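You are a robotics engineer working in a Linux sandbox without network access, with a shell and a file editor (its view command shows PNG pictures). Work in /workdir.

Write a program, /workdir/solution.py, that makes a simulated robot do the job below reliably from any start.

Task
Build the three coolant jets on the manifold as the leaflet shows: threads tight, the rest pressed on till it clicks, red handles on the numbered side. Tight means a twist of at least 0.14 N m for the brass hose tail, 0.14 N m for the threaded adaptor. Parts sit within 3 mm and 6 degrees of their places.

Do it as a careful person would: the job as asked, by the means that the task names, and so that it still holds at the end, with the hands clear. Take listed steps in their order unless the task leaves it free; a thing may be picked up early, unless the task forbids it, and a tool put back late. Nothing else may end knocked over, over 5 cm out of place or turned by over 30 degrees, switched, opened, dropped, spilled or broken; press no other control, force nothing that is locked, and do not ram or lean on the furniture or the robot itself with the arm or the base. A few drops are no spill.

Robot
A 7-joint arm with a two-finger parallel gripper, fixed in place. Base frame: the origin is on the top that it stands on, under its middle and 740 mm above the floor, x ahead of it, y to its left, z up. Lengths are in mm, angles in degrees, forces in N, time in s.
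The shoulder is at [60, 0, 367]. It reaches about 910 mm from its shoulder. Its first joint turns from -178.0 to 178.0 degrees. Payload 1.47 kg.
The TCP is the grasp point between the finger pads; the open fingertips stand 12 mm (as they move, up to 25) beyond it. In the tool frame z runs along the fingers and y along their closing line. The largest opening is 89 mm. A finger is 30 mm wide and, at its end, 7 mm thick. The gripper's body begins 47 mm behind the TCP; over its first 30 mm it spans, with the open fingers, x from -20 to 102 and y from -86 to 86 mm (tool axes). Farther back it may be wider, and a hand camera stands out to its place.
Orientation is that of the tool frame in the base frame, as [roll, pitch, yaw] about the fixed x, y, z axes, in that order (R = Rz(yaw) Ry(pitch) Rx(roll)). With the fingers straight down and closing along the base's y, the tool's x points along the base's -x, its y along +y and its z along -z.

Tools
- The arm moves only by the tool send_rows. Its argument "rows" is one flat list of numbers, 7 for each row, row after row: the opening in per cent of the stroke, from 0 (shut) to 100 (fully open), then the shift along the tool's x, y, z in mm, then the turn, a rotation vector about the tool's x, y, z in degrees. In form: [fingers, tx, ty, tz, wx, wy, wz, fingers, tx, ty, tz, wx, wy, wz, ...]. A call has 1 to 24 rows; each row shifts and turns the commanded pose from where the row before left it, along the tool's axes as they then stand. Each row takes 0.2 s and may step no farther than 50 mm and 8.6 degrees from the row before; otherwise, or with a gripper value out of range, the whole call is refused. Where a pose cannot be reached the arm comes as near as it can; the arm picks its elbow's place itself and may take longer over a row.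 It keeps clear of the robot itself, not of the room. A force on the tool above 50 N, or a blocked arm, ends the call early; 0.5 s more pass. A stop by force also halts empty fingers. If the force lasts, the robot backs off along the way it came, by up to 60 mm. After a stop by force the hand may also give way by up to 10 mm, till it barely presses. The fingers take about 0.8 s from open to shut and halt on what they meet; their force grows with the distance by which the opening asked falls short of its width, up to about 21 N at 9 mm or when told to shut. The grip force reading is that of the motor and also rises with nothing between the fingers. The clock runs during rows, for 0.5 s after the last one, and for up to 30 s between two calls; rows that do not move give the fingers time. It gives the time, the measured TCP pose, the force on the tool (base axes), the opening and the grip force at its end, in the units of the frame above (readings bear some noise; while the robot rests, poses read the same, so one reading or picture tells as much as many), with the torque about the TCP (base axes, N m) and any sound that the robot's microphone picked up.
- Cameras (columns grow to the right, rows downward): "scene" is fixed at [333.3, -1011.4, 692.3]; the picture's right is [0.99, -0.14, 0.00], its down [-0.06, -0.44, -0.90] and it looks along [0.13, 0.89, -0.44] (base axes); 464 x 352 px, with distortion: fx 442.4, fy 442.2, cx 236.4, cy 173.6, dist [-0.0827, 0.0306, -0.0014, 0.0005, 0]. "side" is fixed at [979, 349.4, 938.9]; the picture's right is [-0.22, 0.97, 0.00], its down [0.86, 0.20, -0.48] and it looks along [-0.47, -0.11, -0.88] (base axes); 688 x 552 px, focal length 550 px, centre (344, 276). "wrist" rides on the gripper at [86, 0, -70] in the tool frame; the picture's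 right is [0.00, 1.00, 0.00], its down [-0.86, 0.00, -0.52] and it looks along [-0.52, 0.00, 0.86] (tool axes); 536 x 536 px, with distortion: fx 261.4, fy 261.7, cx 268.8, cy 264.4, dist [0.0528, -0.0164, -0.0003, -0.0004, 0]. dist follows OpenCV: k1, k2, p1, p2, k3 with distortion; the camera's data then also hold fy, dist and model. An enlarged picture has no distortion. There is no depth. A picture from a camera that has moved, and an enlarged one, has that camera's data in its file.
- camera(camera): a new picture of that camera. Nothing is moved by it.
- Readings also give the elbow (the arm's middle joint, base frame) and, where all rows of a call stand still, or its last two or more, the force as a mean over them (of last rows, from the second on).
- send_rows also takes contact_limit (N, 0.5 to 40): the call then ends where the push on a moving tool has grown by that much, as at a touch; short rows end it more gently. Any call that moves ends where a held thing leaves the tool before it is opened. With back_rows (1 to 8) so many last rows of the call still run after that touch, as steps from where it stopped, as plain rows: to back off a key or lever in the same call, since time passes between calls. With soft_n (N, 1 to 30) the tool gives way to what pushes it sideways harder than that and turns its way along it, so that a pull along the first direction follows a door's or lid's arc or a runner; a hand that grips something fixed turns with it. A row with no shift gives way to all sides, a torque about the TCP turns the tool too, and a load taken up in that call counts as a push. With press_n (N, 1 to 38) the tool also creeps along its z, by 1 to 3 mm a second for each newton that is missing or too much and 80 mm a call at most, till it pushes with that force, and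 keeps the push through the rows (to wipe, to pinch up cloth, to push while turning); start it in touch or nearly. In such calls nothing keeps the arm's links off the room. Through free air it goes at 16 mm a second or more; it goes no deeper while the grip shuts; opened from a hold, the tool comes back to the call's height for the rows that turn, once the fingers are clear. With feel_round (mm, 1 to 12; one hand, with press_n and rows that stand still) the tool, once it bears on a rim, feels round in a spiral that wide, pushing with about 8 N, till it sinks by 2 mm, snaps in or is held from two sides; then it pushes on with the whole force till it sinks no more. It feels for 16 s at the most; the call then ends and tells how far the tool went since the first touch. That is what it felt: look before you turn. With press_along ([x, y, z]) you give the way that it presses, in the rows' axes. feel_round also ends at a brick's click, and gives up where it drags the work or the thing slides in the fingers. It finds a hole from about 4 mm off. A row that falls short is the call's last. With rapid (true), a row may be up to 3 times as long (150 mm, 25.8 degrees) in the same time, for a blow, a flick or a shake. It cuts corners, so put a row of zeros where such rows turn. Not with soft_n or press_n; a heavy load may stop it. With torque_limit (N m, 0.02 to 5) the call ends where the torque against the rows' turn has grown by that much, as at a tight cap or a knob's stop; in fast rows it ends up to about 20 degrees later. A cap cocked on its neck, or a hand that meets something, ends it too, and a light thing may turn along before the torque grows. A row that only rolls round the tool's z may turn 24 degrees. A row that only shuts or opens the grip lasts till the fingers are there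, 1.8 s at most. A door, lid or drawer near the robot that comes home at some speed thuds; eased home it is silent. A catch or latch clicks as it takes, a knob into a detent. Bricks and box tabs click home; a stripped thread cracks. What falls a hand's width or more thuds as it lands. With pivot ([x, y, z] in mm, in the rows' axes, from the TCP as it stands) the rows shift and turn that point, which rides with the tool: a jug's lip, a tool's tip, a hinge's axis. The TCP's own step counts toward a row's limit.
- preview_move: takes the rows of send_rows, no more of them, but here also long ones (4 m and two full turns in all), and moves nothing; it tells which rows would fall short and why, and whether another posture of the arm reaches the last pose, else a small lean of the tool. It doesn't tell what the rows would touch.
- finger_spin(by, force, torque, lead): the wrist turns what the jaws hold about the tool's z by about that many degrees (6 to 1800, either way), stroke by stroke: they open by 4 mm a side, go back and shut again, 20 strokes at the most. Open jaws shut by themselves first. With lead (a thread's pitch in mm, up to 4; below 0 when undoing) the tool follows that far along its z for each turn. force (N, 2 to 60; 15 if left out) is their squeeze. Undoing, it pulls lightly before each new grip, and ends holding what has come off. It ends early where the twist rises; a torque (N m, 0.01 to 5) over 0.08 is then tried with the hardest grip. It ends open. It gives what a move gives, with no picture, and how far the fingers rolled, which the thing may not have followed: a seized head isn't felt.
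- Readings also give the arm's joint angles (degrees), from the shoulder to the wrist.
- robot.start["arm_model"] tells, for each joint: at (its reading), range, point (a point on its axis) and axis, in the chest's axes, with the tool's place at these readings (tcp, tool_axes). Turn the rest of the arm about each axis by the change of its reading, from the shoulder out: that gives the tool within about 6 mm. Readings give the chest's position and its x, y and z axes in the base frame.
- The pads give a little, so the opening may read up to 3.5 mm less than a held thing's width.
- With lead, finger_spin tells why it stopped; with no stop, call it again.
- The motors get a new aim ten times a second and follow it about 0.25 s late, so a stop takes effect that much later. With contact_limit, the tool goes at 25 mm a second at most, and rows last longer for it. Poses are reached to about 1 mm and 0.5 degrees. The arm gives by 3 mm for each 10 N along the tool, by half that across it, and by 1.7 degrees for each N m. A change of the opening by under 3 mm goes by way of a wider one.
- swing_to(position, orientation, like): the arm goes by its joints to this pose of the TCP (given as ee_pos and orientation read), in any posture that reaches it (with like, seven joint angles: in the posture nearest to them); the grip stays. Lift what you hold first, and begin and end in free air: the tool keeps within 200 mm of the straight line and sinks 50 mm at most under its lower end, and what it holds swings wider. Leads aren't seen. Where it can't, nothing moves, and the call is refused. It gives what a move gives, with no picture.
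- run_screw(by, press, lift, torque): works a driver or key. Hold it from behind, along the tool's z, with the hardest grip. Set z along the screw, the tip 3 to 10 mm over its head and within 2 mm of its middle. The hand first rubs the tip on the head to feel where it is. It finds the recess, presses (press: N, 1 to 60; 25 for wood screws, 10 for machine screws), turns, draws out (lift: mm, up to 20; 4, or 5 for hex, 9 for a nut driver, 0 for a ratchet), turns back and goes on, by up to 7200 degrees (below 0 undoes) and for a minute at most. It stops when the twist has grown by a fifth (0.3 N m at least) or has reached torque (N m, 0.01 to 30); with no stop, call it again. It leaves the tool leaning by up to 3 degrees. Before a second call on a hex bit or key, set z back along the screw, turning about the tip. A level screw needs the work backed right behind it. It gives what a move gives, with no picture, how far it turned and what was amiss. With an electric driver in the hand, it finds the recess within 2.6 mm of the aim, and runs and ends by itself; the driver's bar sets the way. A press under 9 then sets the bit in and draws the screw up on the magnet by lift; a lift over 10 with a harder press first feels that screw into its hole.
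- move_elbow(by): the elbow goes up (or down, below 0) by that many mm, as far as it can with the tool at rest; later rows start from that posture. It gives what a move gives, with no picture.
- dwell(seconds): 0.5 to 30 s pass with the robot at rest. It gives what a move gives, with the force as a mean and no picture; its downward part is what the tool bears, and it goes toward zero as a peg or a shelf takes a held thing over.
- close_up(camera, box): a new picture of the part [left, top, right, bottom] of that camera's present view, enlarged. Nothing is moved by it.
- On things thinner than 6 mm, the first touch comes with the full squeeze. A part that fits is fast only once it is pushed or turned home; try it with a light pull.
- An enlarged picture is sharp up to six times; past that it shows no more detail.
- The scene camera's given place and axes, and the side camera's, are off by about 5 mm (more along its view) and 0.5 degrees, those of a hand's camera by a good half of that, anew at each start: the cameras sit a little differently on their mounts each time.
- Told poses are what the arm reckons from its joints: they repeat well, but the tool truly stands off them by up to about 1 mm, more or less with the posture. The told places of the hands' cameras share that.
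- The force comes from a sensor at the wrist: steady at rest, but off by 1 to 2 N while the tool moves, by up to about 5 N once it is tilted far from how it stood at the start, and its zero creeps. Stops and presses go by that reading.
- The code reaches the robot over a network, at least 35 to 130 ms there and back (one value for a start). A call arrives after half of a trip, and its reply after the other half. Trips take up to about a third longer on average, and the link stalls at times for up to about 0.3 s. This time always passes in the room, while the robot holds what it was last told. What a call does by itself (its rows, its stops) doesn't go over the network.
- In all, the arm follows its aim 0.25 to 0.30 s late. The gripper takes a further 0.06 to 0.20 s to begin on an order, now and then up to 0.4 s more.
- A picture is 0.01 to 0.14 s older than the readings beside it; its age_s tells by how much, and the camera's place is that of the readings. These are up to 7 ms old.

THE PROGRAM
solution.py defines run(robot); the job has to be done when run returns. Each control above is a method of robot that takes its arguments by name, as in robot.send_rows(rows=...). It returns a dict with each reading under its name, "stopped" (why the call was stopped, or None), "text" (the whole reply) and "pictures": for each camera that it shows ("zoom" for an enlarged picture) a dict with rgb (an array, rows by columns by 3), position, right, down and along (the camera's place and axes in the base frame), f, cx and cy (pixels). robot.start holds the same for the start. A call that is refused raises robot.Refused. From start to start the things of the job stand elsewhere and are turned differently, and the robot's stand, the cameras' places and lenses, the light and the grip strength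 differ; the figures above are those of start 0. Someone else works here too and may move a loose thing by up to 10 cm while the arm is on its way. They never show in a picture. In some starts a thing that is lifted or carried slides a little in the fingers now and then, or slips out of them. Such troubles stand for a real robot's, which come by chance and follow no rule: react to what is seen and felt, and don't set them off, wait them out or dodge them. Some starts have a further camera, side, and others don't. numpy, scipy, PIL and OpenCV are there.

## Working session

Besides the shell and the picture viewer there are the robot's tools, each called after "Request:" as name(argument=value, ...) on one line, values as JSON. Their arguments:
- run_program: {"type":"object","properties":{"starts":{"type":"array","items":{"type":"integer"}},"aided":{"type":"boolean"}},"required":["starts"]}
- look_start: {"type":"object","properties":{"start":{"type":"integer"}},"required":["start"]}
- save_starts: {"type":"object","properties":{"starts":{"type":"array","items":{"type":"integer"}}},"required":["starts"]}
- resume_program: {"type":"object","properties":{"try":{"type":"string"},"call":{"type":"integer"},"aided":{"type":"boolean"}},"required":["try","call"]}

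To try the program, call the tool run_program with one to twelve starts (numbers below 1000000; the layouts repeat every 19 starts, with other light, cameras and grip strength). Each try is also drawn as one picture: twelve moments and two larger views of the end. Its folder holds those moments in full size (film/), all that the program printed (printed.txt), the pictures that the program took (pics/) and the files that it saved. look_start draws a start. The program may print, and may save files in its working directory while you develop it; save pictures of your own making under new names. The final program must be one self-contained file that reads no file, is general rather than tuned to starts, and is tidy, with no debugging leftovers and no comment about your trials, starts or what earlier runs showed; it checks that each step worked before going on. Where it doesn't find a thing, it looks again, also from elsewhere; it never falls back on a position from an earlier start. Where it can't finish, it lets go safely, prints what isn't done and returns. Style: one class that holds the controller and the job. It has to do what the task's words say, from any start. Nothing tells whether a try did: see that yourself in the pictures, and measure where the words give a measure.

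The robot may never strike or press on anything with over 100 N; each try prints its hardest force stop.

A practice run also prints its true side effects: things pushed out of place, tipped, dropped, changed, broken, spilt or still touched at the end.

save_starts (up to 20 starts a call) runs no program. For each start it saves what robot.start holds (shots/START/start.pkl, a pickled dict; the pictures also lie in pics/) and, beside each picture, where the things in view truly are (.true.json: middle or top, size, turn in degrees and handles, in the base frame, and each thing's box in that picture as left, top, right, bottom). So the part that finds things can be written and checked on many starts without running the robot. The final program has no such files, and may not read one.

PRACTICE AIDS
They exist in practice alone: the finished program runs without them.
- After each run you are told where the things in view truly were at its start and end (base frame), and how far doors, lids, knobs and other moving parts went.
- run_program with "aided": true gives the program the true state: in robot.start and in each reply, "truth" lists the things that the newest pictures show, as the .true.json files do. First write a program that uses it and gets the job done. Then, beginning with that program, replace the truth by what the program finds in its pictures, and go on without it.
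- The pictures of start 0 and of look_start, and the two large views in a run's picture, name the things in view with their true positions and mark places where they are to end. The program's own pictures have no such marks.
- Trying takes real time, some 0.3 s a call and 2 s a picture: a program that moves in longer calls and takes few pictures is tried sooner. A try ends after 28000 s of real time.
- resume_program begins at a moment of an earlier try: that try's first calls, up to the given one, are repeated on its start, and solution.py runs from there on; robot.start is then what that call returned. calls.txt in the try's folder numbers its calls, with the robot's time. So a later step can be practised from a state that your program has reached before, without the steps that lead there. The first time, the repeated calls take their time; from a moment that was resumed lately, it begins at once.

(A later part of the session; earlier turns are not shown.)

```bash
cd /workdir/dev/src; cat 50_control.py
```

```text
class JetBuilder:
    """Moves the arm, looks, and builds the jets."""

    def __init__(self, robot):
        self.robot = robot
        self.state = robot.start
        self.commanded = self.tcp, self.axes
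        self.opening = 100.0
        self.heard = ""
        told = robot.start["arm_model"]
        self.model = Record(at=np.array(told["at"]), points=np.array(told["point"]), axes=unit(np.array(told["axis"])),
                            limits=np.array(told["range"]) + [4, -4], tcp=np.array(told["tcp"]),
                            tool=Rotation.from_matrix(np.array(told["tool_axes"]).T).as_matrix(),
                            chest=np.array(robot.start["chest position"], float))
        self.shoulder = self.model.chest + self.model.points[0]
        self.lens = make_view(robot.start["pictures"]["wrist"])
        self.mount = Record(place=(self.lens.eye - self.tcp) @ self.axes, axes=self.axes.T @ self.lens.axes)
        self.mount_error = np.zeros(6)
        self.skins = {}
        self.fixtures = []
        self.bounds = []
        self.manifold = self.strip = self.leaflet = None
        self.loose = []
        self.ports = []
        self.grips = {form.name: grips_of(form) for form, _ in STEPS}
        self.bench = None
        self.held = None

    # Moving

    @property
    def tcp(self):
        return np.array(self.state["ee_pos"], float)

    @property
    def axes(self):
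        return Rotation.from_euler("xyz", self.state["orientation"], degrees=True).as_matrix()

    @property
    def joints(self):
        return np.array(self.state["joint angles"], float)

    @property
    def pose(self):
        yaw = heading(self.axes[:, 1]) - 90
        tilt = np.degrees(np.arctan2(-self.axes[:, 2] @ level(yaw), -self.axes[2, 2]))
        expected = self.bearing(self.tcp) + 180 - self.joints[6]
        return np.r_[self.tcp, expected + wrap(yaw - expected), tilt]

    def bearing(self, place):
        return heading(place[..., :3] - self.shoulder)

    def radius(self, place):
        return length(place[..., :2] - self.shoulder[:2])

    def call(self, control, **arguments):
        try:
            reply = getattr(self.robot, control)(**arguments)
        except self.robot.Refused as refusal:
            raise Setback(f"{control} was refused: {refusal}") from refusal
        if "ee_pos" in reply:
            self.state = reply
            if reply["stopped"] or control in ("swing_to", "finger_spin"):
                self.commanded = self.tcp, self.axes
        self.heard += " ".join(line for line in reply["text"].splitlines() if line.startswith("heard"))
        return reply

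    def rows(self, poses):
        (place, axes), rows = self.commanded, []
        for pose, following in zip(poses, tool_axes(poses)):
            spin = Rotation.from_matrix(axes.T @ following).as_rotvec(degrees=True)
            rows.append([self.opening, *((pose[:3] - place) @ axes), *spin])
            place, axes = pose[:3], following
        return rows

    def send(self, rows, **options):
        """Sends rows in as many calls as it takes; gives the reason if they were stopped."""
        for first in range(0, len(rows), 24):
            reply = self.call("send_rows", rows=[float(v) for row in rows[first:first + 24] for v in row], **options)
            if reply["stopped"]:
                return reply["stopped"]
        return None

    def still(self, count=1):
        return [[self.opening, 0, 0, 0, 0, 0, 0]] * count

    def move(self, *poses, step=45.0, **options):
        """Goes through poses in straight lines; gives the reason if it was stopped."""
        poses = np.array([self.pose, *poses])
        poses[1:, 3] -= 360 * round((poses[1, 3] - poses[0, 3]) / 360)
        stopped = self.send(self.rows(in_steps(poses, step, 7.0)) + self.still(2), **options)
        if not stopped:
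            self.reckon(poses[-1], 0.0 if abs(self.state["ft_force"][2]) > 4 else 0.3)
        if self.held and self.state["finger_gap"] < self.held.width - 7:
            raise Setback(f"the {self.held.form.name} slipped out of the fingers")
        return stopped or ("it fell short" if length(self.tcp - poses[-1, :3]) > 6 else None)

    def reckon(self, goal, share):
        """Takes the commanded pose, from which rows count, to lie a share of the way from the goal to the reading."""
        axes = tool_axes(goal)
        share = 1.0 if share and length(self.tcp - goal[:3]) > 2 else share
        spin = Rotation.from_matrix(self.axes @ axes.T).as_rotvec(degrees=True)
        self.commanded = goal[:3] + share * (self.tcp - goal[:3]), rotvec(share * spin) @ axes

    def reach(self, *poses, **options):
        """Goes through poses where nothing is to be met."""
        stopped = self.move(*poses, **options)
        if stopped:
            raise Setback(f"the hand was stopped: {stopped}")

    def set_gap(self, gap):
        self.opening = float(np.clip(100 * gap / STROKE, 0, 100))
        self.send(self.still())

    # Planning ways

    @property
    def built(self):
        return [part for port in self.ports for part in port.parts]

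    def obstacles(self, without=()):
        things = [thing for thing in self.loose + self.built if not any(thing is other for other in without)]
        return STAND + self.fixtures + self.bounds + [body for thing in things for body in solids_of(thing)]

    def hand_points(self, gap, load=None):
        """Points on the hand, and on what it holds, in the tool frame."""
        gap = round(gap)
        if gap not in self.skins:
            self.skins[gap] = skin(hand_boxes(gap))
        if load is None:
            return self.skins[gap]
        return np.vstack([self.skins[gap], points_of(load)[::3]])

    def arm_track(self, joints, poses, solids):
        """The joint angles along poses, if the arm can follow them and its links stay clear."""
        track = follow(self.model, joints, poses)
        if track is None:
            return None
        angles, points = track
        links = points[:, 5, None] + (points[:, 3] - points[:, 5])[:, None] * np.linspace(0, 1, 7)[:, None]
        if distances(links, solids, cap=60).min() < 52 or links[..., 2].min() < 60:
            return None
        elbow = (points[:, 3] - self.shoulder)[:, :2]
        ahead = level(self.bearing(poses))[:, :2]
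        astray = length(elbow - ahead * np.maximum((elbow * ahead).sum(1), 0)[:, None])
        return None if astray.max() > max(ELBOW_ROOM, astray[0] + 5) else angles

    def nearest_yaws(self, pose):
        """The pose with its yaw counted in the ways that the last joint may allow."""
        facing = self.bearing(pose) + 180
        offset = wrap(pose[3] - facing)
        offsets = [offset] + ([offset - 360 * np.sign(offset)] if abs(offset) > 150 else [])
        return [np.r_[pose[:3], facing + each, pose[4]] for each in offsets]

    def ways(self, start, goal):
        """Ways from start to goal as lists of poses, the low and direct ones first."""
        def at(pose, z, radius=None):
            place = pose[:3] if radius is None else self.shoulder + level(self.bearing(pose)) * radius
            return np.r_[place[:2], z, pose[3:]]

        yield [start, goal]
        lowest = max(start[2], goal[2])
        for z in [lowest] + [z for z in (130, 170, 220, 280, 350, 430) if z > lowest + 15]:
            yield [start, at(start, z), at(goal, z), goal]
            first, last = (at(pose, z, np.clip(self.radius(pose), 310, 580)) for pose in (start, goal))
            middle = at((first + last) / 2, z, (self.radius(first) + self.radius(last)) / 2)
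            yield [start, at(start, z), first, middle, last, at(goal, z), goal]
            yield [start, first, middle, last, goal]

    def route(self, goal, onward, margin=14.0):
        """A clear way to a pose, from which the arm can also go on to another."""
        start, solids = self.pose, self.obstacles()
        points = self.hand_points(self.state["finger_gap"], self.held)
        floor = min(TRAVEL_FLOOR, lowest(points, start), lowest(points, goal)) - 4
        for goal in self.nearest_yaws(goal):
            last = [] if onward is None else [np.r_[onward[:3], goal[3] + wrap(onward[3] - goal[3]), onward[4]]]
            ends = distances(carried(points, np.array([start, goal])), solids, margin)
            needed = ends.min(0) - 2 * (ends.min(0) > 2.5) - 0.01
            tries = 0
            for way in self.ways(start, goal):
                clouds = carried(points, in_steps(np.array(way), 20.0, 10.0))
                if clouds[..., 2].min() < floor or (distances(clouds, solids, margin) < needed).any():
                    continue
                if self.arm_track(self.joints, in_steps(np.array(way + last), 25.0, 10.0), solids) is not None:
                    if self.allowed(way[1:] + last):
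                        return way[1:]
                    tries += 1
                    if tries == 2:
                        break
        return None

    def allowed(self, poses):
        """Asks the robot whether it can follow these poses from where it is."""
        dense = in_steps(np.array([self.pose, *poses]), 400.0, 45.0)[:24]
        reply = self.call("preview_move", rows=[float(v) for row in self.rows(dense) for v in row])
        return "would fall short" not in reply["text"]

    def plain_joints(self, pose):
        """Joint angles for a pose with the elbow up, or None if that does not reach it."""
        bearing = self.bearing(pose)
        seed = np.array([bearing, 10.0, 0, 110, 0, 60, wrap(bearing + 180 - pose[3])])
        track = follow(self.model, seed, pose[None], rounds=14)
        return None if track is None else track[0][0]

    def take_posture(self, bearing):
        """Rises well clear of the bench and swings into the elbow-up posture."""
        self.move(raised(self.pose, max(0.0, 330 - self.tcp[2])))
        pose = np.r_[(self.shoulder + 400 * level(bearing))[:2], max(330, min(self.tcp[2], 400)), bearing + 180, 10]
        self.call("swing_to", position=pose[:3].tolist(), like=self.plain_joints(pose).tolist(),
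                  orientation=Rotation.from_matrix(tool_axes(pose)).as_euler("xyz", degrees=True).tolist())

    def untwist(self):
        """Takes the elbow-up posture again if the arm has wound itself out of it."""
        if abs(self.joints[2]) > 50 or abs(self.joints[4]) > 80:
            self.take_posture(self.bearing(self.manifold.foot))

    def go(self, goal, onward=None):
        """Travels to a pose if there is a clear way; tells whether there was."""
        way = self.route(goal, onward) if self.plain_joints(goal) is not None else None
        if way:
            self.reach(self.pose, *way)
        return bool(way)

    # Looking

    @property
    def screens(self):
        """The solids that may hide something."""
        return STAND + self.fixtures + [solids_of(part)[0] for part in self.built]

    def eye_at(self, pose):
        return pose[:3] + tool_axes(pose) @ self.mount.place

    def aim(self, view, error):
        """Sets a hand-camera view's place from the tool's and the mount's error."""
        view.eye = view.tcp + view.tool @ (self.mount.place + error[:3])
        view.axes = view.tool @ rotvec(error[3:]) @ self.mount.axes
        return view

    def snap(self, target, half, fingers=True):
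        """An enlarged picture of what lies round a point, by the hand's camera from where it is."""
        lens = self.aim(Record(**vars(self.lens), tcp=self.tcp, tool=self.axes), self.mount_error)
        rim = project(lens, target + level(np.arange(0, 360, 30)) * half)
        size = min(lens.rgb.shape[:2])
        side = np.clip(np.ptp(rim, axis=0).max(), size / 6, size)
        corner = np.clip((rim.min(0) + rim.max(0) - side) / 2, 0, np.array(lens.rgb.shape[1::-1]) - side)
        reply = self.call("close_up", camera="wrist", box=[int(v) for v in (*corner, *(corner + side))])
        view = make_view(reply["pictures"]["zoom"])
        view.tool = Rotation.from_matrix(view.axes @ self.mount.axes.T).as_matrix()
        view.tcp = view.eye - view.tool @ self.mount.place
        self.aim(view, self.mount_error)
        view.free = np.ones(view.rgb.shape[:2], np.float32)
        boxes = hand_boxes(self.state["finger_gap"])
        for box in np.vstack([boxes[:1], boxes[6:]]) if fingers else boxes[:1]:
            corners = np.stack(np.meshgrid(*box.T), -1).reshape(-1, 3) @ view.tool.T + view.tcp
            cv2.fillConvexPoly(view.free, cv2.convexHull(project(view, corners).astype(np.int32)), 0)
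        return view

    def look(self, target, half, distance, yaws=None, tilts=(13, 0, 28, -15, 45), ahead=13.0):
        """Brings the camera over a point, which it then sees so far ahead of the tool's line, and takes a picture."""
        if yaws is None:
            yaws = self.bearing(target) + 180 + np.array([0, 45, -45, 90, -90])
        solids, points = self.obstacles(), self.hand_points(self.state["finger_gap"], self.held)
        for tilt in tilts:
            for yaw in yaws:
                pose = np.array([0, 0, 0, yaw, tilt], float)
                sight = np.array([-np.sin(np.radians(ahead)), 0, np.cos(np.radians(ahead))])
                pose[:3] = target - tool_axes(pose) @ (sight * distance + self.mount.place)
                if (lowest(points, pose) > TRAVEL_FLOOR and distances(carried(points, pose[None]), solids).min() > 20
                        and not blocked(self.eye_at(pose), target[None], self.screens)[0] and self.go(pose)):
                    return self.snap(target, half)
        return None
```

```bash
cd /workdir/dev/src; cat 70_job.py 99_run.py
```

```text
    # Picking up and putting down

    @staticmethod
    def in_world(held, view):
        return Record(form=held.form, foot=view.tcp + view.tool @ held.foot, axes=view.tool @ held.axes)

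    def grasps(self, part):
        """Ways to take a part that keep the hand clear of all else, the best first."""
        solids, screens = self.obstacles(without=[part]), self.screens
        handle = solids_of(part)[1:] if part.form is VALVE and standing(part) else []
        out_of_reach = set()
        for grip in self.grips[part.form.name]:
            if standing(part) and grip.tilt > 54:
                continue
            gap = grip.width + 17 + 4 * threaded(part.form)
            shut, spread = self.hand_points(grip.width), self.hand_points(gap)
            poses = np.array([pose for pose in grip_poses(part, grip) if lowest(shut, pose) > 1.3
                              and tuple(pose[3:].round()) not in out_of_reach]).reshape(-1, 5)
            if not len(poses):
                continue
            poses = poses[(distances(carried(spread, poses), solids).min(1) > 2.5)
                          & (distances(carried(shut, poses), handle).min(1, initial=9) > 2)]
            options = []
            for pose in poses:
                load = Record(form=part.form, foot=grip.foot, axes=tool_axes(pose).T @ part.axes)
                if not grip.lays and lowest(shut, placing_pose(load, np.zeros(3), 0)) < 1.3:
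                    continue
                points = self.hand_points(gap, load)
                for slanted in (False, True)[:1 + (abs(pose[4]) > 5)]:
                    hover = hover_over(pose, points, slanted)
                    room = distances(carried(spread, np.linspace(hover, pose, 7)), solids).min()
                    if room > 2.5 and distances(carried(points_of(load), np.linspace(hover, pose, 4)[:3]), solids).min() > 2:
                        cost = (abs(wrap(self.bearing(pose) + 180 - pose[3])) / 60 - min(room, 9) / 2
                                + abs(wrap(pose[3] - self.pose[3])) / 90
                                + 5 * blocked(self.eye_at(hover), middle_of(part)[None], screens)[0]
                                + (part.form is VALVE) * 3 * (load.axes[0, 1] + 4 * abs(load.axes[1, 1])))
                        options.append(Record(grip=grip, gap=gap, pose=pose, hover=hover, cost=cost))
                        break
            for option in sorted(options, key=lambda option: option.cost):
                if self.plain_joints(option.pose) is None or self.plain_joints(option.hover) is None:
                    out_of_reach.add(tuple(option.pose[3:].round()))
                else:
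                    yield option

    def approach(self, part):
        """Brings the open hand over a part, and gives the grasp that is to follow."""
        for grasp in islice(self.grasps(part), 40):
            if abs(self.state["finger_gap"] - grasp.gap) > 3:
                self.set_gap(grasp.gap)
            if self.go(grasp.hover, grasp.pose):
                return grasp
        raise Setback(f"no way was found to take a {part.form.name}")

    def pick(self, part):
        """Takes a loose part, after a last look at it from close by."""
        self.untwist()
        grasp = self.approach(part)
        for _ in range(3):
            view = self.snap(middle_of(part), 60)
            self.notice(view)
            alike = [other for other in self.loose if other.form is part.form]
            found = min(alike, key=lambda other: length(other.foot - part.foot), default=None)
            if found is None or length(found.foot - part.foot) > 40:
                raise Setback(f"a {part.form.name} is no longer where it was", part.foot)
            part, grasp = found, self.approach(found)
            if length(self.tcp - view.tcp) < 25 and (self.axes.T @ view.tool).trace() > 2.7:
                break
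        self.reach(grasp.pose, step=10, contact_limit=6)
        self.set_gap(0)
        if abs(self.state["finger_gap"] - grasp.grip.width) > 7.5:
            raise Setback(f"the fingers did not close on the {part.form.name}", part.foot)
        self.loose = [other for other in self.loose if other is not part]
        self.held = Record(form=part.form, foot=(part.foot - self.tcp) @ self.axes, axes=self.axes.T @ part.axes,
                           width=self.state["finger_gap"], direct=grasp.grip.direct and standing(part))
        self.held.foot[1] -= middle_of(self.held)[1]
        self.reach(grasp.hover, step=20)

    def check_held(self, view):
        """Measures how the held part sits in the fingers."""
        held, tool = self.held, view.tool
        told = self.in_world(held, view)
        middle, ray = middle_of(told), unit(middle_of(told) - view.eye)
        scale = scale_at(view, middle)
        turns = [tool[:, 1]] + [told.axes[:, 2]] * (held.form is VALVE)
        best = refine(view, held.form, told.foot, told.axes, tool.T, turns)
        if best.score < 0.6 or length(best.foot - told.foot) > 2:
            guesses = []
            for tilt in (0, 10, -10, 20, -20, 35, -35, 50, -50, 70, -70, 90, -90):
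                for depth in (0, 5, 10, -5):
                    axes = rotvec(tool[:, 1] * tilt) @ told.axes
                    foot = middle + ray * depth - axes[:, 2] * held.form.height / 2
                    shift, score = match(view, contour(view, held.form, foot, axes), 0.5 * scale, 12 * scale)
                    guesses.append((score, foot + view.axes[:, :2] @ shift / scale, axes))
            for _, foot, axes in sorted(guesses, key=lambda guess: -guess[0])[:3]:
                fit = refine(view, held.form, foot, axes, tool.T, turns)
                best = fit if fit.score > best.score + 0.03 else best
        if best.score > 0.35:
            held.foot, held.axes = (best.foot - view.tcp) @ tool, tool.T @ best.axes
        return best.score

    def let_go(self):
        """Opens the fingers, and gives the part as they left it."""
        part = self.in_world(self.held, Record(tcp=self.tcp, tool=self.axes))
        gap, self.held = self.held.width + 16, None
        self.set_gap(gap)
        return part

    def free_places(self):
        """Places on the bench, between the things that stood on it, where a part is easy to take; the best first."""
        cells = np.stack(np.meshgrid(np.arange(-400, 401, 15), np.arange(-160, 201, 15), 0), -1).reshape(-1, 3)
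        cells = cells @ self.manifold.axes.T + self.manifold.foot
        cells = cells[(cells[:, :2] @ self.bench[:, :2].T + self.bench[:, 2]).max(1) < -10]
        cells = cells[(self.radius(cells) > 290) & (self.radius(cells) < 640)]
        room = distances(cells[:, None] + UP * np.array([[3], [30], [70]]), self.obstacles(), 70).min(1)
        room = np.minimum(room, np.min([length((cells - port.place)[:, :2]) for port in self.ports], 0) - 55)
        cost = length((cells - self.tcp)[:, :2]) / 15 - room
        return cells[room > 32][np.argsort(cost[room > 32])]

    def left_at(self, pose):
        """How the held part comes to rest on the bench when it is let go at a pose."""
        part = self.in_world(self.held, Record(tcp=pose[:3], tool=tool_axes(pose)))
        if part.axes[2, 2] > 0.7:
            part.foot, part.axes = part.foot * [1, 1, 0], turn(2, heading(part.axes[:, 0]))
        return part

    def put_down(self):
        """Sets the held part down where it can be taken again in a better grip."""
        for place in self.free_places()[:150:3]:
            for yaw in self.bearing(place) + 180 + np.array([0, 30, -30, 60, -60, 90, -90, 130, -130]):
                pose, hover, room = self.landing(place, yaw)
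                if room < 8 or self.plain_joints(pose) is None:
                    continue
                part = self.left_at(pose)
                again = next(self.grasps(part), None)
                if again and (again.grip.direct if standing(part) else not again.grip.lays) and self.go(hover, pose):
                    view = self.snap(place + UP * 45, 75, fingers=False)
                    self.check_held(view)
                    self.notice(view)
                    pose, hover, room = self.landing(place, yaw)
                    if room < 4:
                        raise Setback("the place chosen for a part is not free")
                    self.reach(hover, raised(pose, 5), step=15)
                    self.move(raised(pose, -0.5), step=1.0, contact_limit=3)
                    self.loose.append(self.left_at(self.pose))
                    self.let_go()
                    self.reach(hover, step=15)
                    return
        raise Setback(f"no free place was found for a {self.held.form.name}")

    def landing(self, foot, yaw, without=()):
        """The pose that sets the held part on a place, the pose over it, and the open hand's room between."""
        pose, shut = placing_pose(self.held, foot, yaw), self.hand_points(self.held.width, self.held)
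        pose[2] += max(0.0, 1.2 - lowest(self.hand_points(self.held.width), pose))
        hover = hover_over(pose, shut)
        clouds = carried(self.hand_points(self.held.width + 16), np.linspace(hover, pose, 6))
        return pose, hover, distances(clouds, self.obstacles(without)).min()

    # Building

    @staticmethod
    def seat(port, below):
        """Where the foot of a part ends up that goes on top of so many others."""
        if not below:
            return port.place - UP * THREAD_DEPTH
        under = port.parts[below - 1]
        return under.foot + under.axes[:, 2] * (under.form.height - SNAP_DEPTH)

    def in_the_way(self, port, form):
        """A loose part that the fingers could touch while they work at a port."""
        tips = self.seat(port, len(port.parts)) + UP * (form.grip + FINGERTIP)
        clouds = carried(self.hand_points(41), np.array([[*tips, yaw, 0] for yaw in range(0, 360, 20)]))
        return next((part for part in self.loose if distances(clouds, solids_of(part)).min() < 2.5), None)

    def fetch(self, port, form):
        """Ends with a part of this shape in a grip fit for mounting it."""
        for _ in range(8):
            if self.held and not (self.held.form is form and self.held.direct):
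                self.put_down()
            if self.held:
                return
            part = self.in_the_way(port, form)
            if part and part.form is not form:
                self.pick(part)
                continue
            if not any(other.form is form for other in self.loose):
                self.search(port.place)
            alike = [other for other in self.loose if other.form is form]
            if not alike:
                break
            self.pick(part or min(alike, key=lambda other: length((other.foot - port.place)[:2])))
        raise Setback(f"no {form.name} could be fetched")

    def mounting_yaws(self):
        along = heading(self.manifold.axes[:, 0])
        if self.held.form is VALVE:
            return [along - heading(tool_axes(placing_pose(self.held, np.zeros(3), 0)) @ self.held.axes[:, 0])]
        return along + np.array([90, -90, 60, 120, -60, -120, 0, 180])

    def mount_on(self, port):
        """Sets the held part into its port or presses it onto its jet, and lets go of it."""
        form, seat = self.held.form, self.seat(port, len(port.parts))
        depth = THREAD_DEPTH if threaded(form) else SNAP_DEPTH
        for yaw in self.mounting_yaws():
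            pose, _, room = self.landing(seat, yaw, port.parts)
            if room > 1 and self.go(raised(pose, depth + 26), pose):
                break
        else:
            self.held.direct = False
            raise Setback(f"the {form.name} can't be brought to its place in this grip")
        view = self.snap(seat + UP * (depth + 14 + form.height / 2), 50, fingers=False)
        self.check_held(view)
        under = port.parts[-1] if port.parts else Record(form=PORT, foot=port.place, axes=np.eye(3))
        fit = refine(view, under.form, under.foot, under.axes, np.eye(3)[:2], [])
        if fit.score > 0.45 and length(fit.foot - under.foot) < 4:
            seat = seat + fit.foot - under.foot
        pose = placing_pose(self.held, seat, self.mounting_yaws()[0] if form is VALVE else yaw)
        if abs(pose[4]) > 15:
            self.held.direct = False
            raise Setback(f"the {form.name} has turned in the fingers")
        self.reach(raised(pose, depth + 3), step=12)
        if threaded(form):
            self.set_in(pose)
        else:
            self.press_on(pose)
        part = self.let_go()
        part.tight = False
        port.parts.append(part)
        self.reach(raised(self.pose, form.height - form.grip + 22), step=15)

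    def set_in(self, seated):
        """Lowers a threaded part into its port till it rests on the thread."""
        resting = raised(seated, THREAD_DEPTH - THREAD_FREE)
        self.move(raised(resting, -1), step=1.5, contact_limit=4)
        if self.tcp[2] > resting[2] + 2.5:
            self.send(self.still(4), press_n=8, feel_round=4)
        if self.tcp[2] > resting[2] + 2.5:
            raise Setback(f"the {self.held.form.name} did not go into its port")

    def press_on(self, seated):
        """Presses a held part down till it clicks, and takes the push off again."""
        self.heard = ""
        for further in (1, 3.5, 6):
            self.move(raised(seated, -further), step=1.5, contact_limit=25)
            if "snap" in self.heard:
                break
        self.move(np.r_[self.tcp[:2], max(self.tcp[2], seated[2]), seated[3:]], step=2)

    def check_top(self, port):
        """Looks at the part that went on last; gives how far it stands over its seat, or None if it is gone."""
        part, seat = port.parts[-1], self.seat(port, len(port.parts) - 1)
        view = self.snap(middle_of(part), 40)
        fits = []
        for rise in (0, 4, 8, 11):
            fit = fit_standing(view, part.form, seat + UP * rise, 3)
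            turns = [UP] * bool(part.form.symmetry)
            fits.append(refine(view, part.form, fit.foot, fit.axes, np.eye(3), turns))
        fit = max(fits, key=lambda fit: fit.score)
        if fit.score < 0.45 or not colour_fits(view, fit):
            return None
        ray = middle_of(fit) - view.eye
        slide = -(fit.foot - seat)[:2] @ ray[:2] / (ray[:2] @ ray[:2])
        part.foot, part.axes, part.fit = np.r_[seat[:2], fit.foot[2] + slide * ray[2]], fit.axes, fit
        return part.foot[2] - seat[2]

    def close_in(self, part, gap, yaw):
        """Brings the open fingers down round a part on the manifold, at about this yaw."""
        poses = grip_poses(part, self.grips[part.form.name][0])
        pose = poses[np.argmin(abs(wrap(poses[:, 3] - yaw)))]
        self.set_gap(gap)
        self.reach(np.r_[pose[:2], self.tcp[2], pose[3:]])
        self.reach(pose, step=10, contact_limit=6)

    def tighten(self, part):
        """Screws a part in; tells whether the twist rose to what is tight."""
        above = self.pose
        self.close_in(part, 38, self.bearing(part.foot) + 180 - self.spin_from)
        reply = self.call("finger_spin", by=1800, lead=THREAD_LEAD, torque=TIGHT)
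        self.opening = 100 * self.state["finger_gap"] / STROKE
        self.reach(raised(self.pose, above[2] - self.tcp[2]), step=15)
        self.untwist()
        self.go(above)
        return "torque asked for" in (reply["stopped"] or "")

    def press_top(self, part, rise):
        """Presses a perched part home with the shut fingers."""
        above = self.pose
        touch = np.r_[part.foot + UP * (part.form.height + FINGERTIP), above[3], 0]
        self.set_gap(0)
        self.reach(raised(touch, 4))
        self.move(raised(touch, -rise - 10), step=1.5, contact_limit=32)
        self.reach(raised(touch, 12))
        self.set_gap(42)
        self.reach(above)

    def twist(self, part, by):
        """Turns a valve on its ball."""
        above = self.pose
        self.close_in(part, 40, above[3])
        self.set_gap(0)
        self.move(self.pose + [0, 0, 0, by, 0], torque_limit=0.12)
        self.set_gap(40)
        self.reach(raised(self.pose, above[2] - self.tcp[2]), step=15)

    def secure(self, port):
        """Checks the part that went on last, and works on it till it is fast and rightly turned."""
        part = port.parts[-1]
        for _ in range(6):
            rise = self.check_top(port)
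            if rise is None:
                port.parts.pop()
                raise Setback(f"the {part.form.name} did not stay in its place", port.place)
            askew = wrap(heading(self.manifold.axes[:, 0]) - heading(part.axes[:, 0]))
            if threaded(part.form) and not (part.tight and rise < 2):
                part.tight = self.tighten(part)
            elif rise > 3:
                self.press_top(part, rise)
            elif part.form is VALVE and abs(askew) > 3.5:
                self.twist(part, askew)
            else:
                part.foot = self.seat(port, len(port.parts) - 1)
                return
        raise Setback(f"the {part.form.name} could not be made fast")

    def recover(self, place):
        """After a setback: backs away upward, and looks for what may have moved or fallen."""
        if self.held and self.state["finger_gap"] < self.held.width - 7:
            self.held = None
            self.call("dwell", seconds=2)
        if not self.held:
            self.set_gap(45)
        rise = TRAVEL_FLOOR - lowest(self.hand_points(self.state["finger_gap"], self.held), self.pose)
        self.move(raised(self.pose, max(rise, 30)), step=15, contact_limit=10)
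        if not self.held:
            self.untwist()
            view = self.look(place * [1, 1, 0] + UP * (max(self.supports(place, 15)) + 15), 150, 330)
            if view:
                self.notice(view)
            self.search(place)

    def add(self, port, form):
        """Adds one part to a port or its jet; tells whether it is fast there."""
        count, trouble = len(port.parts) + 1, None
        for _ in range(10):
            try:
                if trouble:
                    self.recover(trouble[1] if len(trouble) > 1 else self.tcp)
                if len(port.parts) < count:
                    self.fetch(port, form)
                    self.mount_on(port)
                self.secure(port)
                return True
            except Setback as setback:
                trouble = setback.args
                print(f"Trying again, as {trouble[0]}.")
        return False

    def run(self):
        if not self.find_fixtures():
            print("Nothing is done: the manifold was not found.")
            return
        self.search(self.manifold.foot)
        stood = [points_of(thing) for thing in (self.manifold, *self.loose)]
        self.bench = ConvexHull(np.vstack(stood)[:, :2]).equations
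        for form, numbers in STEPS:
            for number in numbers:
                if not self.add(self.ports[number], form):
                    print(f"Not done: the {form.name} at port {number or 'IN'}, and all that follows.")
                    return
        self.move(raised(self.pose, 80))
        print("The three jets are built.")

def run(robot):
    JetBuilder(robot).run()
```

```bash
cd /workdir/dev/src; cat 30_vision.py 35_parts.py
```

```text
# Pictures

def make_view(picture):
    axes = np.array([picture["right"], picture["down"], picture["along"]], float).T
    return Record(rgb=np.asarray(picture["rgb"]), eye=np.array(picture["position"], float), axes=axes,
                  focal=np.array([picture["f"], picture.get("fy", picture["f"])], float),
                  centre=np.array([picture["cx"], picture["cy"]], float), dist=picture.get("dist"),
                  free=None, cache={})


def project(view, points):
    local = (points - view.eye) @ view.axes
    flat = local[..., :2] / np.maximum(local[..., 2:], 1e-3)
    if view.dist is not None:
        k1, k2, p1, p2 = view.dist[:4]
        x, y = np.moveaxis(np.clip(flat, -1.8, 1.8), -1, 0)
        r2 = x * x + y * y
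        gain = 1 + k1 * r2 + k2 * r2 * r2
        flat = np.stack([x * gain + 2 * p1 * x * y + p2 * (r2 + 2 * x * x),
                         y * gain + 2 * p2 * x * y + p1 * (r2 + 2 * y * y)], -1)
    return np.clip(flat * view.focal + view.centre, -2e4, 2e4)


def on_plane(view, pixels, z):
    """Where these pixels of an undistorted view meet the level plane at height z."""
    flat = (np.asarray(pixels, float) - view.centre) / view.focal
    rays = np.concatenate([flat, np.ones_like(flat[..., :1])], -1) @ view.axes.T
    return view.eye + rays * ((z - view.eye[2]) / np.minimum(rays[..., 2:], -0.02))


def scale_at(view, point):
    """Pixels per mm."""
    return view.focal[0] / max((point - view.eye) @ view.axes[:, 2], 1.0)


def sample(image, pixels):
    grid = pixels.astype(np.float32).reshape(len(pixels), -1, 2)
    values = cv2.remap(image, grid[..., 0], grid[..., 1], cv2.INTER_LINEAR)
    return values.reshape(pixels.shape[:-1] + image.shape[2:])


def in_sight(view, pixels):
    free = np.ones(view.rgb.shape[:2], np.float32) if view.free is None else view.free
    return sample(free, pixels) > 0.99


def tone(rgb):
    return np.log(rgb.astype(np.float32) + 12)


def greenness(rgb):
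    tones = tone(rgb)
    return tones[..., 1] - 0.7 * tones[..., 0] - 0.3 * tones[..., 2]


def gradients(view, blur):
    """Colour gradients, and a field of doubled edge directions that saturates above the grain."""
    blur = float(np.clip(round(blur * 2) / 2, 0.7, 4))
    if blur not in view.cache:
        smooth = cv2.GaussianBlur(tone(view.rgb), (0, 0), blur)
        gx, gy = cv2.Sobel(smooth, -1, 1, 0), cv2.Sobel(smooth, -1, 0, 1)
        xx, yy, xy = (gx * gx).sum(2), (gy * gy).sum(2), (gx * gy).sum(2)
        floor = 8 * np.median(xx + yy) + 0.004 / blur ** 2
        field = np.dstack([xx - yy, 2 * xy]) / (xx + yy + floor)[..., None]
        if view.free is not None:
            field *= view.free[..., None]
        view.cache[blur] = Record(gx=gx, gy=gy, floor=floor, field=field.astype(np.float32))
    return view.cache[blur]


def contour(view, form, foot, axes, spacing=1.2):
    """A shape's edges in a view: own points, pixels, normals, and weights that add up to 1."""
    points, tangents = outline(form, (view.eye - foot) @ axes, spacing)
    pixels = project(view, points @ axes.T + foot)
    along = project(view, (points + 0.1 * tangents) @ axes.T + foot) - pixels
    normals = unit(along)[:, ::-1] * [1, -1]
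    return Record(points=points, pixels=pixels, normals=normals, weights=length(along) / length(along).sum(),
                  doubled=np.c_[normals[:, 0] ** 2 - normals[:, 1] ** 2, 2 * normals.prod(1)])


def match(view, edges, blur, reach):
    """The shift in pixels at which a contour lies best on the picture's edges, and its score."""
    field = gradients(view, blur).field
    step = max(1.0, blur * 0.8)
    offsets = np.arange(-int(reach / step), int(reach / step) + 1) * step
    shifts = np.stack(np.meshgrid(offsets, offsets), -1).reshape(-1, 2)
    shifts = shifts[length(shifts) <= reach + 1e-6]
    values = sample(field, shifts[:, None] + edges.pixels)
    scores = values.reshape(len(shifts), -1) @ (edges.doubled * edges.weights[:, None]).ravel().astype(np.float32)
    return shifts[scores.argmax()], float(scores.max())


def agreement(view, edges, blur):
    """How well the unhidden part of a contour lies on edges (at most 1)."""
    weights = edges.weights * in_sight(view, edges.pixels)
    values = (sample(gradients(view, blur).field, edges.pixels) * edges.doubled).sum(1)
    return float(values @ weights / max(weights.sum(), 0.6))


def nearest_edges(view, edges, blur, reach):
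    """For each contour point the picture's edge next to it, and a weight for how clear that is."""
    grads = gradients(view, blur)
    offsets = np.linspace(-reach, reach, 25)
    pixels = edges.pixels[:, None] + offsets[:, None] * edges.normals[:, None]
    across = length(sample(grads.gx, pixels) * edges.normals[:, None, :1]
                    + sample(grads.gy, pixels) * edges.normals[:, None, 1:])
    peaks = (across[:, 1:-1] >= across[:, :-2]) & (across[:, 1:-1] > across[:, 2:])
    merit = peaks * np.sqrt(across[:, 1:-1]) * np.exp(-(offsets[1:-1] / reach) ** 2 * 1.5)
    best, rows = merit.argmax(1) + 1, np.arange(len(pixels))
    before, top, after = (across[rows, best + k] for k in (-1, 0, 1))
    fine = np.clip(0.5 * (after - before) / np.maximum(2 * top - before - after, 1e-6), -0.5, 0.5)
    found = pixels[rows, best] + (fine * (offsets[1] - offsets[0]))[:, None] * edges.normals
    clear = np.clip((sample(grads.field, found) * edges.doubled).sum(1), 0, 1)
    return found, clear * edges.weights * peaks.any(1) * in_sight(view, found)


def refine(view, form, foot, axes, shifts, turns, spacing=1.2, reaches=(2.0, 1.2, 0.7, 0.5)):
    """Draws a pose onto the picture's edges, free to shift along and turn about the given directions."""
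    pivot = UP * getattr(form, "height", 0) / 2
    scale = scale_at(view, foot + axes @ pivot)
    blur = 0.2 * scale
    shifts, turns = np.reshape(shifts, (-1, 3)), np.reshape(turns, (-1, 3))
    for reach in reaches:
        edges = contour(view, form, foot, axes, spacing)
        reach = max(reach * scale, 1.5 + reach)
        found, weights = nearest_edges(view, edges, blur, reach)
        middle = foot + axes @ pivot
        arms = (edges.points - pivot) @ axes.T
        moves = [np.tile(way, (len(arms), 1)) for way in shifts] + [np.cross(way, arms) / 12 for way in turns]
        slopes = np.stack([((project(view, middle + arms + 0.1 * move) - edges.pixels) * edges.normals).sum(1)
                           for move in moves], 1) * 10
        errors = ((found - edges.pixels) * edges.normals).sum(1)
        change = np.zeros(len(moves))
        for width in (0.6, 0.4, 0.25, 0.25):
            robust = weights / (1 + ((errors - slopes @ change) / (width * reach)) ** 2)
            normal = slopes.T @ (slopes * robust[:, None]) + np.eye(len(moves)) * 1e-4 * scale ** 2
            change = np.linalg.solve(normal, slopes.T @ (robust * errors))
        axes = rotvec(np.degrees(change[len(shifts):] @ turns / 12)) @ axes
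        foot = middle + change[:len(shifts)] @ shifts - axes @ pivot
    score = agreement(view, contour(view, form, foot, axes, spacing), blur)
    return Record(form=form, foot=foot, axes=axes, score=score)


def seek(view, form, poses, reach, spacing=1.5, grain=0.5, keep=1):
    """Slides each pose over the level plane to where it matches best; gives the best few."""
    results = []
    for foot, axes in poses:
        middle = foot + axes[:, 2] * getattr(form, "height", 0) / 2
        scale = scale_at(view, middle)
        shift, score = match(view, contour(view, form, foot, axes, spacing), grain * scale, reach * scale)
        moved = on_plane(view, project(view, middle) + shift, middle[2]) - middle
        results.append(Record(form=form, foot=foot + moved, axes=axes, score=score))
    return sorted(results, key=lambda fit: -fit.score)[:keep]


def green_bars(view, shoulder):
    """Places within reach where a view shows a green bar like the manifold's plate: (score, middle, yaw)."""
    cell = 4.0
    steps = np.arange(-210, 210) * cell
    grid = np.dstack([*np.meshgrid(steps + shoulder[0], steps + shoulder[1]), np.full((420, 420), PLATE_TOP)])
    pixels = project(view, grid)
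    seen = in_sight(view, pixels) & (unit(grid - view.eye) @ view.axes[:, 2] > 0.5)
    if seen.sum() < 100:
        return []
    green = sample(greenness(view.rgb), pixels)
    green = np.clip(cv2.GaussianBlur((green - np.median(green[seen])) * seen, (0, 0), 1), 0, 0.25)
    window = np.dstack(np.meshgrid(np.arange(-50, 51), np.arange(-50, 51))) * cell
    yaws = np.arange(0, 180, 5.0)
    scores = []
    for yaw in yaws:
        along, across = np.moveaxis(window @ turn(2, yaw)[:2, :2], -1, 0)
        masks = [(abs(along - at) < 52) & (abs(across) < 32) for at in (-104, 0, 104)]
        masks.append((abs(along) < 195) & (abs(across) < 80) & ((abs(across) > 48) | (abs(along) > 170)))
        *thirds, around = [cv2.filter2D(green, -1, (mask / mask.sum()).astype(np.float32)) for mask in masks]
        scores.append((np.min(thirds, 0) + np.mean(thirds, 0)) / 2 - around)
    best = np.max(scores, 0) * (abs(length(grid[..., :2] - shoulder[:2]) - 460) < 260)
    bars = []
    for _ in range(2):
        i, j = np.unravel_index(best.argmax(), best.shape)
        bars.append((float(best[i, j]), grid[i, j] * [1, 1, 0], yaws[np.argmax([s[i, j] for s in scores])]))
        best[length(grid - grid[i, j]) < 160] = 0
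    return bars


# Parts in pictures

def surface(form):
    """Points round a shape, in its own frame: one convex group for each stretch of it."""
    rims = [level(np.arange(0, 360, 22.5)) * radius + UP * z for z, radius in form.profile]
    groups = [np.vstack(pair) for pair in zip(rims, rims[1:])]
    return groups + [np.vstack([np.c_[corners, np.full(len(corners), z)] for z in ends])
                     for corners, *ends in form.prisms]


def points_of(thing):
    return np.vstack(surface(thing.form)) @ thing.axes.T + thing.foot


def middle_of(thing):
    return thing.foot + thing.axes[:, 2] * thing.form.height / 2


def standing(thing):
    return thing.axes[2, 2] > 0.95


def covered(view, groups):
    """The pixels that convex groups of points cover."""
    mask = np.zeros(view.rgb.shape[:2], np.uint8)
    for points in groups:
        points = points[(points - view.eye) @ view.axes[:, 2] > 15]
        if len(points) > 2:
            cv2.fillConvexPoly(mask, cv2.convexHull(project(view, points).round().astype(np.int32)), 1)
    return mask


def silhouette(view, thing):
    return covered(view, [points @ thing.axes.T + thing.foot for points in surface(thing.form)])


def wholly_shown(view, thing):
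    return in_sight(view, project(view, points_of(thing))).mean() > 0.85


def widened(mask, pixels):
    size = 2 * max(1, int(round(abs(pixels)))) + 1
    kernel = cv2.getStructuringElement(cv2.MORPH_ELLIPSE, (size, size))
    return (cv2.dilate if pixels > 0 else cv2.erode)(mask, kernel)


def yellowness(rgb):
    tones = tone(rgb)
    return tones[..., :2].mean(-1) - tones[..., 2]


def redness(rgb):
    tones = tone(rgb)
    return tones[..., 0] - 1.5 * tones[..., 1] + 0.5 * tones[..., 2]


def colour_fits(view, thing):
    """Whether the picture has the thing's colour where the thing is said to be."""
    scale = scale_at(view, thing.foot)
    mask = silhouette(view, thing)
    body = view.rgb[widened(mask, -scale) * view.free > 0]
    around = view.rgb[(widened(mask, 12 * scale) - widened(mask, 3 * scale)) * view.free > 0]
    if len(body) < 20 or len(around) < 20:
        return False
    yellow, green = np.median(yellowness(body)), np.median(greenness(body))
    light = np.median(tone(body).mean(1)) - np.median(tone(around).mean(1))
    plain = yellow < 0.4 and abs(green) < 0.17
    return {"yellow": yellow > 0.6, "green": green > 0.22 and yellow < 0.5,
            "grey": plain and light > -0.22, "black": plain and light < -0.1}[thing.form.colour]


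def busy_spots(view, scale, hidden):
    """Pixels round which edges run in all directions, as they do on a small part, the busiest first."""
    busy = 0
    for size in (scale, 1.6 * scale):
        field = gradients(view, 0.6 * size).field * (1 - hidden)[..., None]
        busy = np.maximum(busy, cv2.GaussianBlur(length(field), (0, 0), 6 * size)
                          - length(cv2.GaussianBlur(field, (0, 0), 6 * size)))
    peaks = (busy == cv2.dilate(busy, np.ones((int(10 * scale) * 2 + 1,) * 2))) & (busy > 0.2)
    return np.argwhere(peaks)[np.argsort(-busy[peaks])][:, ::-1].astype(float)


def likely_shapes(view, pixel, scale):
    """The shapes whose colour shows round a pixel."""
    mask = cv2.circle(np.zeros(view.rgb.shape[:2], np.uint8), pixel.astype(int).tolist(), int(13 * scale), 1, -1)
    patch = view.rgb[mask > 0]
    yellow = yellowness(patch) > 0.75
    green = (greenness(patch) > 0.27) & ~yellow
    shapes = [TAIL, NOZZLE] * bool(yellow.mean() > 0.15) + [GREEN] * bool(green.mean() > 0.15)
    return shapes + [ADAPTOR, VALVE, GREY] * bool((yellow | green).mean() < 0.4)


def turn_handle(view, valve):
    """Turns a valve about its axis till its handle covers the red in the picture; tells how well it does."""
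    red = np.clip((redness(view.rgb) - 0.35) * 4, 0, 1) * view.free
    *body, handle = surface(VALVE)
    hull = covered(view, [points @ valve.axes.T + valve.foot for points in body])
    reach = covered(view, [np.vstack([handle @ (valve.axes @ turn(2, by)).T for by in range(0, 360, 30)]) + valve.foot])
    red = red * widened(reach, 2)
    options = []
    for by in range(0, 360, 8):
        axes = valve.axes @ turn(2, by)
        mask = covered(view, [handle @ axes.T + valve.foot]) * view.free
        if (view.eye - middle_of(valve)) @ axes[:, 1] > 0:
            mask = mask * (1 - hull)
        options.append(((red * mask).sum() / (np.maximum(red, mask).sum() + 10), axes))
    overlap, valve.axes = max(options, key=lambda option: option[0])
    return overlap


def fit_standing(view, form, foot, reach):
    """The best fit of a part that stands upright near a place."""
    yaws = range(0, 60, 15) if threaded(form) else [0]
    fit = seek(view, form, [(foot, turn(2, yaw)) for yaw in yaws], reach, grain=0.7)[0]
    fit = refine(view, form, fit.foot, fit.axes, np.eye(3)[:2], [UP] * threaded(form), reaches=(2, 1))
    if form is VALVE:
        turn_handle(view, fit)
    return refine(view, form, fit.foot, fit.axes, np.eye(3)[:2], [UP] * bool(form.symmetry), reaches=(1.2, 0.7, 0.5))


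def fit_lying(view, form, middle, reach):
    """The best fit of a part that lies on its side near a place of the surface under it."""
    def resting(fit):
        lowest = (np.vstack(surface(form)[:len(form.profile)]) @ fit.axes[2]).min() + fit.foot[2]
        at = middle_of(fit)
        fit.foot = fit.foot + on_plane(view, project(view, at), at[2] - lowest + middle[2]) - at
        return fit

    poses = []
    for yaw in range(0, 360, 15):
        axes = turn(2, yaw) @ turn(1, LYING_LEAN)
        poses.append((middle + UP * 11.5 - axes[:, 2] * form.height / 2, axes))
    fits = []
    for fit in seek(view, form, poses, reach, spacing=2, grain=0.9, keep=2):
        for reaches in ((2.5, 1.5), (1.2, 0.8), (0.7, 0.5)):
            turns = [UP, unit(np.cross(UP, fit.axes[:, 2]))] + [fit.axes[:, 2]] * bool(form.symmetry)
            fit = resting(refine(view, form, fit.foot, fit.axes, np.eye(3)[:2], turns, reaches=reaches))
            if form is VALVE and reaches[0] > 2:
                turn_handle(view, fit)
        fits.append(fit)
    return max(fits, key=lambda fit: fit.score)
```

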